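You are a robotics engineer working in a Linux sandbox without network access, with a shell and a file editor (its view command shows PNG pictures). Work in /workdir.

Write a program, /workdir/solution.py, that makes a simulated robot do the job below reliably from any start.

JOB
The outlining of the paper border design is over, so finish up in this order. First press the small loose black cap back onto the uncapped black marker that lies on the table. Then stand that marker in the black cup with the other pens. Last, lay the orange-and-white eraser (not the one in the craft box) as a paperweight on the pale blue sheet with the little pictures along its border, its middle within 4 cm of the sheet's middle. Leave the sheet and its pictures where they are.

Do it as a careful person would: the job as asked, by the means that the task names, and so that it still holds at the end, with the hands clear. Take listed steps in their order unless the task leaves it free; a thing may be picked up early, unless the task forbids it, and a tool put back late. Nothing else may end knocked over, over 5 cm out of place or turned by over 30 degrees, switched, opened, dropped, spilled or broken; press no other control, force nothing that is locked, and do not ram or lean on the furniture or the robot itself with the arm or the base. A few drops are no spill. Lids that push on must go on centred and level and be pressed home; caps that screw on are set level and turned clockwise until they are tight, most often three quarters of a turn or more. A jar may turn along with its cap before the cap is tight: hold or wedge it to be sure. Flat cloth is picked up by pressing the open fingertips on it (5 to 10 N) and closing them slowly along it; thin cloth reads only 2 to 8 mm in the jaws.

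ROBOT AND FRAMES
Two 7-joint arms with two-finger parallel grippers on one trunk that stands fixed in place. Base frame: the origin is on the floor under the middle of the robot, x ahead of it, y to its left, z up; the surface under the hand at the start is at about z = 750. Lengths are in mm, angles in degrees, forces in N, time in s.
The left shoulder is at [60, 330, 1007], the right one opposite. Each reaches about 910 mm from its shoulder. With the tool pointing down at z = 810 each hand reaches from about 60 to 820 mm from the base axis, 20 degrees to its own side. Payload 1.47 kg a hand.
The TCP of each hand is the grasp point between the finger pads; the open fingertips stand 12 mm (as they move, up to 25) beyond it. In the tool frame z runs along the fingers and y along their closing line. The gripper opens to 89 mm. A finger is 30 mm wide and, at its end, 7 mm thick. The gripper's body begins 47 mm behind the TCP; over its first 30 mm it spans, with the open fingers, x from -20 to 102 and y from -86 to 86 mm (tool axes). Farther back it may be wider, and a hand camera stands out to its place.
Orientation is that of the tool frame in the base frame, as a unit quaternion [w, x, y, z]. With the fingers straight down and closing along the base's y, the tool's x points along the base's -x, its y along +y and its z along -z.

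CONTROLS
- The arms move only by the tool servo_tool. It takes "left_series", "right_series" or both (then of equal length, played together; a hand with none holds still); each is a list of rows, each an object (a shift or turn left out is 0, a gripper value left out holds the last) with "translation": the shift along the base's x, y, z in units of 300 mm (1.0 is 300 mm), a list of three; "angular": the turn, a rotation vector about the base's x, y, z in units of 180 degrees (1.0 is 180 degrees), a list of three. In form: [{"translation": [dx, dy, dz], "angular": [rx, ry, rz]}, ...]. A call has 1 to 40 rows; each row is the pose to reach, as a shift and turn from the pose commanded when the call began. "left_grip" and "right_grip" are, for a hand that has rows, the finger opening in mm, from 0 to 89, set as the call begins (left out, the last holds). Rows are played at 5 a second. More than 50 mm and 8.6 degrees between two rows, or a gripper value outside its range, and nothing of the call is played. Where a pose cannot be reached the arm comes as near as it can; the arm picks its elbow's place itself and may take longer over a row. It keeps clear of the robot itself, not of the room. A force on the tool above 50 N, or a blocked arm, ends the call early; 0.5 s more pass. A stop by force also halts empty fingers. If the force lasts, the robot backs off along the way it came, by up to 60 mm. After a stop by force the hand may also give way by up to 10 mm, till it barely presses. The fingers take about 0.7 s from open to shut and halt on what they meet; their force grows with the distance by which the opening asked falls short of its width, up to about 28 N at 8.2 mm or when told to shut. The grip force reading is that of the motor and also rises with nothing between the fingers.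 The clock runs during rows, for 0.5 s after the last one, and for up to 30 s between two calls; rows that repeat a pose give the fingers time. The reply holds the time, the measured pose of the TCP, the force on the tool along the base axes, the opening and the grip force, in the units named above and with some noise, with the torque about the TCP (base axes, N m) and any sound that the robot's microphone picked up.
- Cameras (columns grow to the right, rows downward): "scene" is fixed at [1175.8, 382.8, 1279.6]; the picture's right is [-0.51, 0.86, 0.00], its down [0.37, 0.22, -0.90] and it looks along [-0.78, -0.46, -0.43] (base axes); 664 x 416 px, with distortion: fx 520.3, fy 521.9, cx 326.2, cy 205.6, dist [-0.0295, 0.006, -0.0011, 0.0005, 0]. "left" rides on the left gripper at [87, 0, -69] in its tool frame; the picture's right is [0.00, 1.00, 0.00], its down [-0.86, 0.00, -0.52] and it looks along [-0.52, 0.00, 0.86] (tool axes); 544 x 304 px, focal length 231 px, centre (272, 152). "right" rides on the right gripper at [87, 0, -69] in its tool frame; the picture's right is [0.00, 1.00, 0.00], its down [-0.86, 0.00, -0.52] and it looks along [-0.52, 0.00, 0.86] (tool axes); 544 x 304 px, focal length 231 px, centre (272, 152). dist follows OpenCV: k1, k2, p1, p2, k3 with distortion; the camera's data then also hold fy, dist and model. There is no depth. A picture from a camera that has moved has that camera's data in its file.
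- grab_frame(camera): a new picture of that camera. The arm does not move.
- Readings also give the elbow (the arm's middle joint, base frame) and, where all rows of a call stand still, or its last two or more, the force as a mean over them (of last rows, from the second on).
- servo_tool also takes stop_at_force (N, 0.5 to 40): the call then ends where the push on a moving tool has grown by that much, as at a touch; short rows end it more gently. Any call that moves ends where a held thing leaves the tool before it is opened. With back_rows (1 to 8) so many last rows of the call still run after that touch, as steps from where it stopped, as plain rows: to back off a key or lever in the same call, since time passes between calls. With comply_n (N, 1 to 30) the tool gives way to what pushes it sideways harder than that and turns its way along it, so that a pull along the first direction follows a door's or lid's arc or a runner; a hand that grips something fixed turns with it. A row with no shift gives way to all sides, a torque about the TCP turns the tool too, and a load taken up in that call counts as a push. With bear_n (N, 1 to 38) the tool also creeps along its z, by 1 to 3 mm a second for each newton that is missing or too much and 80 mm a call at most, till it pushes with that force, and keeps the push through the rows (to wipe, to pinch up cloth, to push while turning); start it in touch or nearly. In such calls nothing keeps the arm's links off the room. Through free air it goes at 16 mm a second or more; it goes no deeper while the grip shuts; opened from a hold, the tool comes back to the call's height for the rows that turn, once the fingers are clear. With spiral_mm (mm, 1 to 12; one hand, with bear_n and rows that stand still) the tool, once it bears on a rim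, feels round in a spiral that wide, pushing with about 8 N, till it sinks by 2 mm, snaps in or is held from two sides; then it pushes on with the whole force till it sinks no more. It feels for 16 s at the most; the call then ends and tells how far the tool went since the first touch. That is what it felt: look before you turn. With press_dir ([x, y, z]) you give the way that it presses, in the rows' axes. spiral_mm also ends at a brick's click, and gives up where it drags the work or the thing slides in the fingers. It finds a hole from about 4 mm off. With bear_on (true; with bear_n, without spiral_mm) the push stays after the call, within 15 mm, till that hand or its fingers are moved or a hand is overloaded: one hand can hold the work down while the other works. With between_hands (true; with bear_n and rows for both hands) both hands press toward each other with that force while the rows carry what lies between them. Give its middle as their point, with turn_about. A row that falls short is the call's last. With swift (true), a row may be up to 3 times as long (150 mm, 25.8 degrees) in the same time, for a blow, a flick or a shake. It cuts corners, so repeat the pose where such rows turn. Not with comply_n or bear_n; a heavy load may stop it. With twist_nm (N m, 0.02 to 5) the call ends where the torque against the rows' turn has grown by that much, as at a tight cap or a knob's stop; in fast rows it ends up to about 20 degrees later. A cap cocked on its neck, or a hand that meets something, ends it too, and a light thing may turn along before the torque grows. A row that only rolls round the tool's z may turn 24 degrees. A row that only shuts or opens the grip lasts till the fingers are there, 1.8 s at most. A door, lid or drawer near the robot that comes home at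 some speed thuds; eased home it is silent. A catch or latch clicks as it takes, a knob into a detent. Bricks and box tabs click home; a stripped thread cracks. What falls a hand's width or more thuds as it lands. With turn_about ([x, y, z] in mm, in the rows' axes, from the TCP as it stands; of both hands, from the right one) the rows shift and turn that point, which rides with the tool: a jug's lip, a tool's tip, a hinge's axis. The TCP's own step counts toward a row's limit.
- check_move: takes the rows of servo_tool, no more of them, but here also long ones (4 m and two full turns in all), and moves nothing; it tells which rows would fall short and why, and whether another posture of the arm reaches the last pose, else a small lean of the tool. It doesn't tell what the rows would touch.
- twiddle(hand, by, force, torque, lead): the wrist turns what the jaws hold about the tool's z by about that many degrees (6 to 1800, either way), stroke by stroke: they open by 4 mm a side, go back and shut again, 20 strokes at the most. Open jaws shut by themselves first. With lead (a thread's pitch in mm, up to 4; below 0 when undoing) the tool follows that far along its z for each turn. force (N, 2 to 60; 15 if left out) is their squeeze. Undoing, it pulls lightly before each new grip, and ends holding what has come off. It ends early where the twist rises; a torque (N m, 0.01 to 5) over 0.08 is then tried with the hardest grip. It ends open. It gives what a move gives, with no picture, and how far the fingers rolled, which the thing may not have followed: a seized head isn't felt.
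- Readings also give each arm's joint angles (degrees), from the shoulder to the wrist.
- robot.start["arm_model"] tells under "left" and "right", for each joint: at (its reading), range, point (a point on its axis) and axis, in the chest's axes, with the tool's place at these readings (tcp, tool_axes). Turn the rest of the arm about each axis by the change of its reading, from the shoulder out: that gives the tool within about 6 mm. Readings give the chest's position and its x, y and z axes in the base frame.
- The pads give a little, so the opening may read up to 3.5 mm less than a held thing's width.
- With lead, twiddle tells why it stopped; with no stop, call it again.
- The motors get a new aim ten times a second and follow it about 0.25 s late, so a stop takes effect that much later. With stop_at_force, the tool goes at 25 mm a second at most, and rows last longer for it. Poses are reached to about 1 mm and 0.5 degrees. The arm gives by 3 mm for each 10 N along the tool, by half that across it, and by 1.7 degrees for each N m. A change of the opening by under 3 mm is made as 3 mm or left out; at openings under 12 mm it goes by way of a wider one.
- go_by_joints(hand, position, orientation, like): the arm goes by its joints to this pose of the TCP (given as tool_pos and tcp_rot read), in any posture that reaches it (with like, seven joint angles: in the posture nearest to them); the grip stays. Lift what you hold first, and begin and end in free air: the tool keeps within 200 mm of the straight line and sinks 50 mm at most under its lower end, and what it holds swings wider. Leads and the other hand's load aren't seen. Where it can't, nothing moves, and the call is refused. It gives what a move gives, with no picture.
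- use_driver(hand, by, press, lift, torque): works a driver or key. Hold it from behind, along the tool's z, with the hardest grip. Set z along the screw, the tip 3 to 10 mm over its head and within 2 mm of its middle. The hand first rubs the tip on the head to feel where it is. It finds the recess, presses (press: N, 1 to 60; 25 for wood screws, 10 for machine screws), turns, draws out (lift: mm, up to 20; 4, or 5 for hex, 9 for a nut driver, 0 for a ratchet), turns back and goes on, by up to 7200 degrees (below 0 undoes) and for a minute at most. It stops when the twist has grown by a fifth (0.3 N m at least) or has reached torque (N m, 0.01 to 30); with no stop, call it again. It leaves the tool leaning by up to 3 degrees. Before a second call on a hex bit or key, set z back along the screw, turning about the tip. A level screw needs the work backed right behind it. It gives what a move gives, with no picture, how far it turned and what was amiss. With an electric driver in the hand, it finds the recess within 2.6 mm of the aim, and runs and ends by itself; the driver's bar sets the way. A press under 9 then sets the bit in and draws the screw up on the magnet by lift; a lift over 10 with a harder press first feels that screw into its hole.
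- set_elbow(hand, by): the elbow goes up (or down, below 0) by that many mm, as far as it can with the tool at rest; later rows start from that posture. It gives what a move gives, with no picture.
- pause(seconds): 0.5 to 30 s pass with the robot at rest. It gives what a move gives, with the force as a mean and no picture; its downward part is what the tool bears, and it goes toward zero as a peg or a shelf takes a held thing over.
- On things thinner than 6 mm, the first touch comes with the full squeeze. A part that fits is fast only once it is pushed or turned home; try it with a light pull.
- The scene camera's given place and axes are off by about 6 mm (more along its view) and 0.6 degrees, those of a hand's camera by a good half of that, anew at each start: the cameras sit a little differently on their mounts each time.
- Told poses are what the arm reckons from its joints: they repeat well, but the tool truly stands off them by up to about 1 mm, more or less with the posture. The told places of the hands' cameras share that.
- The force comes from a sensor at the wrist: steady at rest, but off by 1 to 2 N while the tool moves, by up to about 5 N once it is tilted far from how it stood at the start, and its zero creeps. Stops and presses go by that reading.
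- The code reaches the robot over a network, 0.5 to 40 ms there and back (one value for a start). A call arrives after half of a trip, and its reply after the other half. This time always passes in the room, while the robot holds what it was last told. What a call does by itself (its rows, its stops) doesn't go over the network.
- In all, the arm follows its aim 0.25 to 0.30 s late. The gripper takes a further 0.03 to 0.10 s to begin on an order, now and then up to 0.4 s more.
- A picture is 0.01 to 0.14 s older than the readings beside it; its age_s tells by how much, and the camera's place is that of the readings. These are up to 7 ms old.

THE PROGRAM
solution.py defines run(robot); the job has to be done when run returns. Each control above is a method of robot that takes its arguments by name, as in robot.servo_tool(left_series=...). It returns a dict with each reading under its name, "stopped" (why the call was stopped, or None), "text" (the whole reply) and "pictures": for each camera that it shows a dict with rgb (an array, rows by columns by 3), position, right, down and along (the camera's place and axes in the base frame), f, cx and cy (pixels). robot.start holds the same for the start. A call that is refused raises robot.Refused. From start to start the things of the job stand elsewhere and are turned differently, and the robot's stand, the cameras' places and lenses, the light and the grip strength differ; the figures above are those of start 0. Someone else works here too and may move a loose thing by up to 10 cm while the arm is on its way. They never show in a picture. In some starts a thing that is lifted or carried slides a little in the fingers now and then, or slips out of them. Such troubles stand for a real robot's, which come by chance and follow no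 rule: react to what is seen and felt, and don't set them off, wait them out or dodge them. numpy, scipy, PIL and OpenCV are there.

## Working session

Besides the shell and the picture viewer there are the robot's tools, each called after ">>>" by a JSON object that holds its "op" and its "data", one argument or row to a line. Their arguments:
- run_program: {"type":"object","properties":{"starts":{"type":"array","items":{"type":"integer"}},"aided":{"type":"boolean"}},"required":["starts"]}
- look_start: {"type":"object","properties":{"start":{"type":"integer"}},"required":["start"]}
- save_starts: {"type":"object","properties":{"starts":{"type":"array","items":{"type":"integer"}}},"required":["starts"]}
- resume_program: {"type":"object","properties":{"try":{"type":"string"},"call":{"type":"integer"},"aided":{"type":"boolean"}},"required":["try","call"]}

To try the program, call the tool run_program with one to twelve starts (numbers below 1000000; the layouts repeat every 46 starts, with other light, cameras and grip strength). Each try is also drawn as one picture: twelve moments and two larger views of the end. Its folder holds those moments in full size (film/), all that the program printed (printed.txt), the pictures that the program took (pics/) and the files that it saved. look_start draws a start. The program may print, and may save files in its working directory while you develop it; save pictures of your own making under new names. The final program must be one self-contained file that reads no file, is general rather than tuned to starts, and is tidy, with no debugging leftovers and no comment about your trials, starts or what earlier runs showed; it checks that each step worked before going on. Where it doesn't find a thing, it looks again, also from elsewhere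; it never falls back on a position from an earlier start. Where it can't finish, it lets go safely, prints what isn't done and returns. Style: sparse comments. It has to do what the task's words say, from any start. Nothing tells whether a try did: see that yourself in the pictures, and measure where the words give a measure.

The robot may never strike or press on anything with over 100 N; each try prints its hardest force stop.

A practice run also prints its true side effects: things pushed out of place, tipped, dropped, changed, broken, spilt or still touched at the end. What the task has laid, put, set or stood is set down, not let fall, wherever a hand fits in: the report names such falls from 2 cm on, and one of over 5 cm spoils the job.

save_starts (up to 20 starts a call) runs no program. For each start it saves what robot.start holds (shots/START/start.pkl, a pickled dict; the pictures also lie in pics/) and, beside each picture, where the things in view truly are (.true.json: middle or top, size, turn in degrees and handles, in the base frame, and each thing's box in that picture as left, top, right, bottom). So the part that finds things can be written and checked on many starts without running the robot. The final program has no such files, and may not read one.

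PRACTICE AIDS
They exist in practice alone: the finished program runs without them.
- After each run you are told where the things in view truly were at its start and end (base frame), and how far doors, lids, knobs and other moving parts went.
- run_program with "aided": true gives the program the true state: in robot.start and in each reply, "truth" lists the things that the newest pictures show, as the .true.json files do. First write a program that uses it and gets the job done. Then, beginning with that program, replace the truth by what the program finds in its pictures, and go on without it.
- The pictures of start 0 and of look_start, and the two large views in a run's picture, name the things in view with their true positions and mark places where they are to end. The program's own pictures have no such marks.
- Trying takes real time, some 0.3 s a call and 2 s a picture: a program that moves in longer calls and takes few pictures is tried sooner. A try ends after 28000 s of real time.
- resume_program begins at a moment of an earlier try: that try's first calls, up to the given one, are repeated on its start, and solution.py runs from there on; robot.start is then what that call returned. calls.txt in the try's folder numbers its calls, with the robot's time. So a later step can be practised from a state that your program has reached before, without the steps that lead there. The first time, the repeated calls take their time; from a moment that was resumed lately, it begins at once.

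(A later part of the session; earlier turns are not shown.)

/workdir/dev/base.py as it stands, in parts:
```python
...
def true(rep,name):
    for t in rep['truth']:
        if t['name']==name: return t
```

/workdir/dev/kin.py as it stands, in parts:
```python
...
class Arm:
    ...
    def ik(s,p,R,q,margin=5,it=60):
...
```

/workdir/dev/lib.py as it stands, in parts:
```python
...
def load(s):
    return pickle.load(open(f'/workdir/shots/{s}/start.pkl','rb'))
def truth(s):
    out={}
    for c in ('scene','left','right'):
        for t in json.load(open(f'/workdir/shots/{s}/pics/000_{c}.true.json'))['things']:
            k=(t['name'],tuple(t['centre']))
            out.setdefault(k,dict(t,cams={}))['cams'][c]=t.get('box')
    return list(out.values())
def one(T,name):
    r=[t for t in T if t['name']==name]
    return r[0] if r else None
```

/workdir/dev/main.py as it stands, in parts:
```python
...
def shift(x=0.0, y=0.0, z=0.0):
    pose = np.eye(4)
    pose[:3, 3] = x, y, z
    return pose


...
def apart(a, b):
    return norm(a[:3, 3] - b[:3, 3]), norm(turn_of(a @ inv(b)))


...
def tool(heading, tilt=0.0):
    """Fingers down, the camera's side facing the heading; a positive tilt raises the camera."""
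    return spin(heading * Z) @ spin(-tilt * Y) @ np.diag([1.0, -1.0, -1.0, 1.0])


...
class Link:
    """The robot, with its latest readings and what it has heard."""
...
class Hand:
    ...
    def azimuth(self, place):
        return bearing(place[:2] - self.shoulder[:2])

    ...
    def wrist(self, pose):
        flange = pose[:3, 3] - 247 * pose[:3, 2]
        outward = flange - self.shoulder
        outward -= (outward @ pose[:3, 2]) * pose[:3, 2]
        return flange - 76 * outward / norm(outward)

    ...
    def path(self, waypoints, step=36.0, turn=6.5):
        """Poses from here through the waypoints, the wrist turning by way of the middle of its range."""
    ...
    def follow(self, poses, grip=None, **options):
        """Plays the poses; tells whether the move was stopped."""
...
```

```bash
cd /workdir && cp dev/main.py solution.py && cat >> solution.py <<'E'

def run(robot):
    import pickle
    link = Link(robot); L, R = link.hands; log = []
    def q(h): return np.array(link.readings[h.side + '_joint angles'])
    def go(h, x, y, z, hd, tilt):
        poses = h.path([shift(x, y, z) @ tool(hd, tilt)]); q0, p0 = q(h), h.pose
        h.follow(poses + poses[-1:]); log.append((h.side, q0, p0, poses, q(h)))
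        print('go', h.side, (x, y, z, hd, tilt), q(h).round(), np.round(apart(h.pose, poses[-1])))
    def elbow(h, by=200):
        t, p = link.readings['clock'], h.pose
        try: link.readings = robot.set_elbow(hand=h.side, by=by)
        except robot.Refused as e: print('refused', e); return
        print('  elbow', q(h).round(), round(link.readings['clock'] - t, 1), np.round(apart(p, h.pose), 1))
    def joints(h):
        t, p, a = link.readings['clock'], h.pose, q(h)
        s = 1 if h is R else -1
        like = [s * h.azimuth(h.wrist(p)), a[1] * np.cos(np.radians(a[2])), 0, a[3], a[4], a[5], a[6]]
        try: link.readings = robot.go_by_joints(hand=h.side, position=link.readings[h.side + '_tool_pos'], orientation=link.readings[h.side + '_tcp_rot'], like=[float(v) for v in like])
        except robot.Refused as e: print('refused', e); return
        print('  joints', np.round(like), q(h).round(), round(link.readings['clock'] - t, 1), np.round(apart(p, h.pose), 1))
    go(L, 390, 450, 1030, 12, 0)
    go(R, 500, 0, 990, 40, 0); go(R, 560, 60, 990, -40, 40); go(R, 340, -300, 1030, 6, 0); go(R, 700, -100, 1000, 20, 30)
    go(R, 560, 60, 990, -40, 40); elbow(R); go(R, 340, -300, 1030, 6, 0); elbow(R); go(R, 500, -150, 1000, 110, 45); elbow(R); joints(R)
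    go(R, 340, -300, 1030, 6, 0); joints(R); go(R, 480, -100, 1030, 20, 0); joints(R); go(R, 480, -100, 1030, -60, 50); joints(R); go(R, 340, -300, 1030, 6, 0)
    go(L, 400, 200, 900, -95, 72); elbow(L); go(L, 390, 400, 1030, 12, 0); go(L, 400, 200, 900, -95, 72); go(L, 390, 400, 1030, 12, 0)
    pickle.dump((robot.start['arm_model'], log), open('log.pkl', 'wb'))
E
```

```text
(no output)
```

>>> {"op": "run_program", "data": {
  "starts": [1],
  "aided": true
}}

```text
start 1: the program ran to its end; ended at 90 s after 24 calls; force stops 0; side effects: none; picture: runs/016_start1/film.png
truly, at the start (base frame, mm): permanent marker middle [387.0, 280.0, 756.0], turned 90.0 degrees; pen cup middle [659.0, -108.0, 796.0], turned 166.0 degrees; eraser middle [509.0, 52.0, 756.0], turned 57.0 degrees; border sheet middle [787.0, -56.0, 750.0], its own corners [[904.0, -188.0, 750.0], [886.0, 91.0, 750.0], [670.0, 76.0, 750.0], [688.0, -202.0, 750.0]], 100% lying open; ballpoint pen cap middle [619.0, -115.0, 876.0], turned -156.0 degrees; gel pen cap middle [626.0, -132.0, 882.0], turned -112.0 degrees; permanent marker cap middle [400.0, 100.0, 767.0], turned 90.0 degrees; felt pen cap middle [642.0, -146.0, 888.0], turned -64.0 degrees; felt pen cap middle [655.0, -150.0, 894.0], turned -15.0 degrees; felt pen cap middle [665.0, -148.0, 886.0], turned 36.0 degrees; pencil middle [626.0, -98.0, 840.0], turned 156.0 degrees; whiteboard marker cap middle [676.0, -114.0, 871.0], turned 105.0 degrees; highlighter cap middle [654.0, -92.0, 848.0], turned -44.0 degrees; paint marker cap middle [673.0, -97.0, 864.0], turned -159.0 degrees; ballpoint pen middle [627.0, -113.0, 821.0], turned -156.0 degrees; gel pen middle [633.0, -127.0, 824.0], turned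 -112.0 degrees
truly, at the end (base frame, mm): permanent marker middle [387.0, 280.0, 756.0], turned 90.0 degrees; pen cup middle [659.0, -108.0, 796.0], turned 166.0 degrees; eraser middle [509.0, 52.0, 756.0], turned 57.0 degrees; border sheet middle [787.0, -56.0, 750.0], its own corners [[904.0, -188.0, 750.0], [886.0, 91.0, 750.0], [670.0, 76.0, 750.0], [688.0, -202.0, 750.0]], 100% lying open; rubber roller middle [534.0, 434.0, 762.0], turned 98.0 degrees; roller drum middle [525.0, 500.0, 766.0], turned to 0.6 degrees (shut 0.0, open 360.0); gel pen cap middle [626.0, -132.0, 882.0], turned -112.0 degrees; felt pen cap middle [642.0, -146.0, 888.0], turned -64.0 degrees; ballpoint pen cap middle [619.0, -115.0, 876.0], turned -156.0 degrees; felt pen cap middle [655.0, -150.0, 894.0], turned -15.0 degrees; envelope cut-out middle [635.0, 354.0, 750.0], its own corners [[648.0, 327.0, 750.0], [655.0, 378.0, 751.0], [622.0, 383.0, 751.0], [615.0, 331.0, 750.0]], 100% lying open; camera cut-out middle [634.0, 465.0, 750.0], its own corners [[642.0, 443.0, 750.0], [651.0, 480.0, 751.0], [629.0, 486.0, 751.0], [620.0, 449.0, 750.0]], 100% lying open; plant cut-out middle [649.0, 415.0, 750.0], its own corners [[670.0, 416.0, 750.0], [666.0, 427.0, 750.0], [633.0, 423.0, 751.0], [641.0, 398.0, 750.0]], 100% lying open; felt pen cap middle [665.0, -148.0, 886.0], turned 36.0 degrees; lamp cut-out middle [626.0, 274.0, 750.0], its own corners [[636.0, 247.0, 750.0], [639.0, 279.0, 750.0], [608.0, 286.0, 750.0], [621.0, 250.0, 750.0]], 100% lying open; permanent marker cap middle [400.0, 100.0, 767.0], turned 90.0 degrees
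truly, parts that move: roller drum turns from 0 (shut) to 360 (open) degrees: 0.6 at the start, 0.6 to 0.6 on the way, 0.6 at the end
go left (390, 450, 1030, 12, 0) [  5. -26. -20. 130.  -9.  75.   1.] [1. 0.]
go right (500, 0, 990, 40, 0) [43. 15. -7. 94.  2. 71. -4.] [0. 0.]
go right (560, 60, 990, -40, 40) [ 69.  33. -25.  79. -28.  71.  97.] [0. 0.]
go right (340, -300, 1030, 6, 0) [ 58. -52. -35. 139. -27.  88.  30.] [1. 0.]
go right (700, -100, 1000, 20, 30) [ 155.  -32. -124.   94.  -41.   41.   24.] [1. 0.]
go right (560, 60, 990, -40, 40) [175. -60. -90.  84. -94. 104. 101.] [48. 14.]
  elbow [175. -59. -92.  84. -93. 103. 101.] 0.9 [0.5 0.1]
go right (340, -300, 1030, 6, 0) [106. -90. -41. 134. -52. 123.  66.] [0. 0.]
  elbow [ 43. -45. -26. 140. -18.  82.  20.] 1.8 [0.4 0.3]
go right (500, -150, 1000, 110, 45) [111. -52. -87. 113.  -8.  67. -84.] [1. 0.]
  elbow [ 123.  -16. -114.  111.   31.   74. -113.] 1.5 [0.7 0.2]
  joints [  -1.    6.    0.  111.   31.   74. -113.] [  -5.    8.    8.  110.   42.   82. -121.] 3.3 [0.4 0.2]
go right (340, -300, 1030, 6, 0) [-20. -42.  19. 140.  13.  81. -14.] [1. 0.]
  joints [  6. -40.   0. 140.  13.  81. -14.] [ -2. -40.   6. 140.   4.  79.  -4.] 1.2 [0.2 0.2]
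go right (480, -100, 1030, 20, 0) [  6.  -0.  22. 107.   0.  73.   9.] [1. 0.]
  joints [ 29.  -0.   0. 107.   0.  73.   9.] [  6.  -0.  22. 107.   0.  73.   9.] 1.2 [0.2 0.1]
go right (480, -100, 1030, -60, 50) [ 23.  10.  30. 105. -50.  92. 123.] [0. 0.]
  joints [ 54.   9.   0. 105. -50.  92. 123.] [ 51.   9.  -1. 106. -46.  89. 121.] 1.4 [0.6 0.1]
go right (340, -300, 1030, 6, 0) [ 48. -47. -30. 139. -21.  84.  23.] [0. 0.]
go left (400, 200, 900, -95, 72) [  42.   14.  -58.  141.   69.   94. -154.] [0. 0.]
  elbow [  25.   10.  -41.  141.   67.   90. -153.] 1.2 [0.7 0.2]
go left (390, 400, 1030, 12, 0) [ -2. -28.  -8. 133.  -4.  75.   4.] [1. 0.]
go left (400, 200, 900, -95, 72) [  24.    9.  -40.  141.   67.   90. -153.] [1. 0.]
go left (390, 400, 1030, 12, 0) [ -3. -28.  -7. 133.  -4.  75.   3.] [1. 0.]
```

```bash
cd /workdir && cat > dev/t2.py <<'E'
import sys,pickle; sys.path.insert(0,'dev')
from kin import *
np.set_printoptions(suppress=True,precision=0,linewidth=200)
model,log=pickle.load(open('runs/016_start1/log.pkl','rb'))
arms={s:Arm(model[s],np.array([0,0,1007.])) for s in model}
def sim(arm,q,poses,mode):
    q=q.copy()
    if mode=='end': return arm.ik(poses[-1][:3,3],poses[-1][:3,:3],q,0)[0]
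    for p in poses: q,_=arm.ik(p[:3,3],p[:3,:3],q,0)
    return q
for s,q0,p0,poses,q1 in log:
    print(s,q0,q1,sim(arms[s],q0,poses,''))
E
python dev/t2.py
```

```text
left [  64.  -30.  -24.  116.  -12.   92. -138.] [  5. -26. -20. 130.  -9.  75.   1.] [  6. -27. -21. 130. -10.  75.   1.]
right [  48.  -15.  -10.  104.   -2.   91. -142.] [43. 15. -7. 94.  2. 71. -4.] [45. 15. -9. 95.  2. 71. -5.]
right [43. 15. -7. 94.  2. 71. -4.] [ 69.  33. -25.  79. -28.  71.  97.] [ 67.  33. -23.  79. -29.  71.  98.]
right [ 69.  33. -25.  79. -28.  71.  97.] [ 58. -52. -35. 139. -27.  88.  30.] [ 59. -52. -35. 139. -27.  88.  30.]
right [ 58. -52. -35. 139. -27.  88.  30.] [ 155.  -32. -124.   94.  -41.   41.   24.] [ 64.  31. -55.  95.  40.  40. -24.]
right [ 155.  -32. -124.   94.  -41.   41.   24.] [175. -60. -90.  84. -94. 104. 101.] [ 175.  -44. -107.   80.  -73.   96.  125.]
right [175. -59. -92.  84. -93. 103. 101.] [106. -90. -41. 134. -52. 123.  66.] [106. -89. -41. 133. -51. 122.  65.]
right [ 43. -45. -26. 140. -18.  82.  20.] [111. -52. -87. 113.  -8.  67. -84.] [111. -52. -87. 113.  -7.  67. -84.]
right [  -5.    8.    8.  110.   42.   82. -121.] [-20. -42.  19. 140.  13.  81. -14.] [-19. -42.  18. 140.  12.  81. -13.]
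right [ -2. -40.   6. 140.   4.  79.  -4.] [  6.  -0.  22. 107.   0.  73.   9.] [  6.  -0.  23. 107.   0.  73.   9.]
right [  6.  -0.  22. 107.   0.  73.   9.] [ 23.  10.  30. 105. -50.  92. 123.] [ 22.  10.  30. 105. -50.  92. 124.]
right [ 51.   9.  -1. 106. -46.  89. 121.] [ 48. -47. -30. 139. -21.  84.  23.] [ 49. -47. -30. 139. -22.  84.  24.]
left [  5. -27. -20. 130.  -9.  75.   1.] [  42.   14.  -58.  141.   69.   94. -154.] [  42.   14.  -59.  141.   69.   94. -154.]
left [  25.   10.  -41.  141.   67.   90. -153.] [ -2. -28.  -8. 133.  -4.  75.   4.] [ -1. -28.  -9. 133.  -4.  75.   4.]
left [ -2. -28.  -8. 133.  -4.  75.   4.] [  24.    9.  -40.  141.   67.   90. -153.] [  26.   10.  -42.  141.   67.   90. -153.]
left [  24.    9.  -40.  141.   67.   90. -153.] [ -3. -28.  -7. 133.  -4.  75.   3.] [ -1. -28.  -9. 133.  -4.  75.   4.]
```

```bash
cd /workdir && cat dev/lib.py | head -40; python - <<'E'
import json,glob,collections
import numpy as np
D=collections.defaultdict(list)
for s in range(46):
    things={}
    for f in glob.glob(f'shots/{s}/pics/*.true.json'):
        t=json.load(open(f)); t=t if isinstance(t,list) else t.get('things',t)
        for x in t: things[(x['name'],str(x.get('middle',x.get('top'))))]=x
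    sh=[x for x in things.values() if x['name']=='border sheet']
    if not sh: continue
    o=np.array(sh[0]['middle'])*[1,1,0]
    for x in things.values():
        if 'middle' in x: D[x['name']].append((np.array(x['middle'])-o,x.get('size')))
for n,v in D.items():
    P=np.array([a for a,_ in v])
    if P[:,2].max()>756 and P[:,2].min()<800 and 'pen' not in n and 'marker' not in n: print(n,len(v),P.min(0),P.max(0),v[0][1])
E
```

```text
import pickle, json, numpy as np, cv2
def load(s):
    return pickle.load(open(f'/workdir/shots/{s}/start.pkl','rb'))
def truth(s):
    out={}
    for c in ('scene','left','right'):
        for t in json.load(open(f'/workdir/shots/{s}/pics/000_{c}.true.json'))['things']:
            k=(t['name'],tuple(t['centre']))
            out.setdefault(k,dict(t,cams={}))['cams'][c]=t.get('box')
    return list(out.values())
def one(T,name):
    r=[t for t in T if t['name']==name]
    return r[0] if r else NoneTraceback (most recent call last):
  File "<stdin>", line 11, in <module>
KeyError: 'middle'
```

View /workdir/runs/015_start2/film.png

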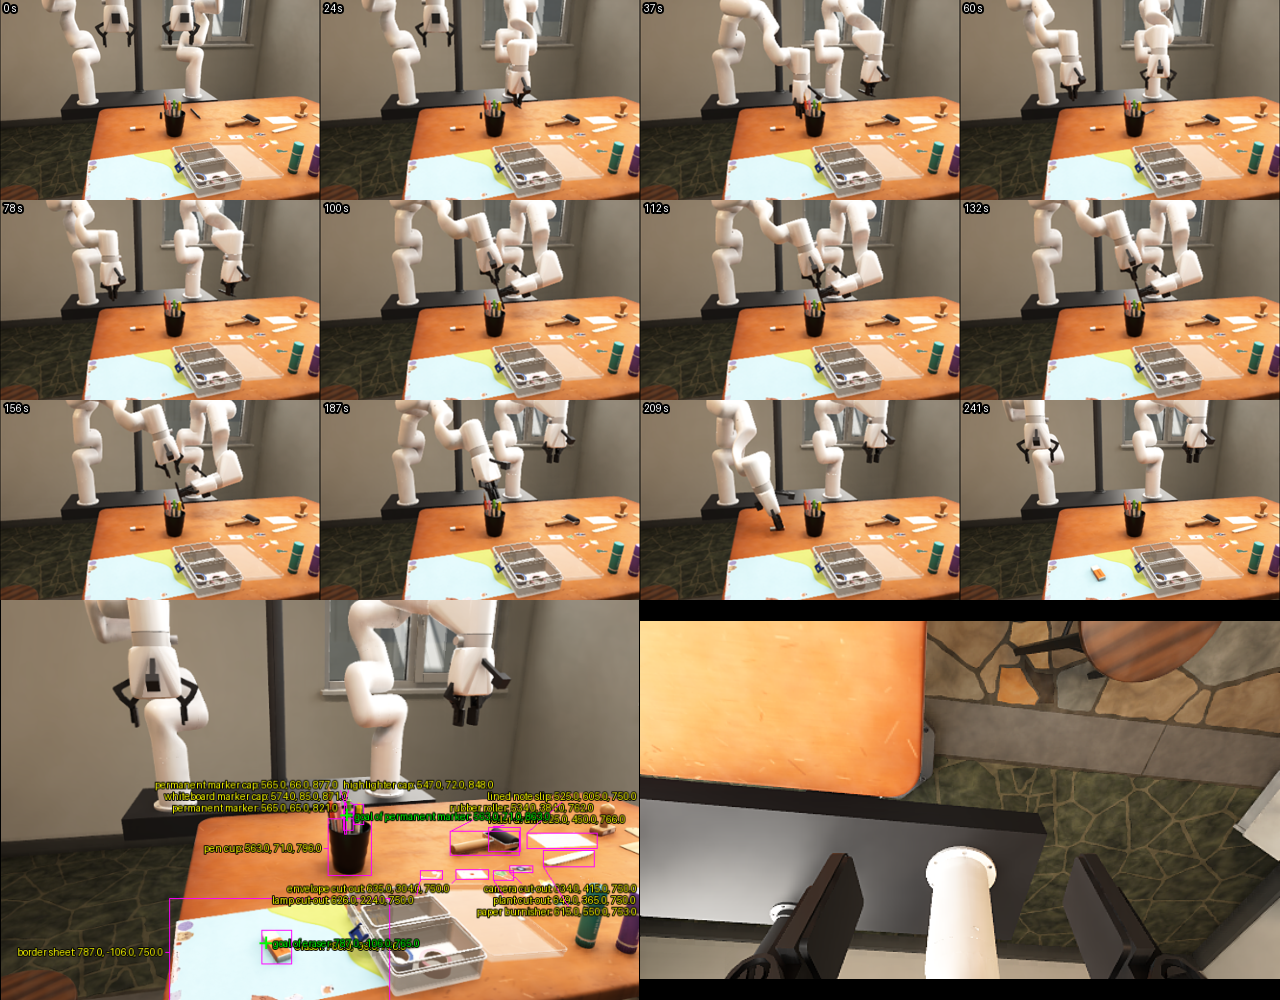

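```bash
cd /workdir && python - <<'E'
import sys; sys.path.insert(0,'dev')
from lib import *
import collections
D=collections.defaultdict(list)
for s in range(46):
    T=truth(s); sh=one(T,'border sheet')
    if not sh: continue
    o=np.array(sh['centre'])*[1,1,0]
    for x in T: D[x['name']].append((np.array(x['centre'])-o,x.get('size')))
print(sh)
for n,v in D.items():
    P=np.array([a for a,_ in v])
    if P[:,2].max()>756 and P[:,2].min()<810 and 'pen' not in n and 'marker' not in n: print(n,len(v),P.min(0),P.max(0),v[0][1])
E
```

```text
{'name': 'border sheet', 'centre': [787.0, -105.0, 750.0], 'corners': [[670.0, 27.0, 750.0], [689.0, -252.0, 750.0], [904.0, -237.0, 750.0], [885.0, 41.0, 750.0]], 'top_z': 750.0, 'own_corners': [[904.0, -237.0, 750.0], [885.0, 41.0, 750.0], [670.0, 27.0, 750.0], [689.0, -252.0, 750.0]], 'lies_open': 1.0, 'box': [429, 299, 627, 421], 'cams': {'scene': [429, 299, 627, 421], 'left': [104, 201, 224, 255], 'right': [223, 190, 356, 258]}}
rubber roller 4 [-253.  490.  762.] [-253.  490.  762.] [146.0, 72.0, 23.0]
highlighter 4 [-297.  144.  807.] [-225.  208.  807.] [18.0, 18.0, 106.0]
```

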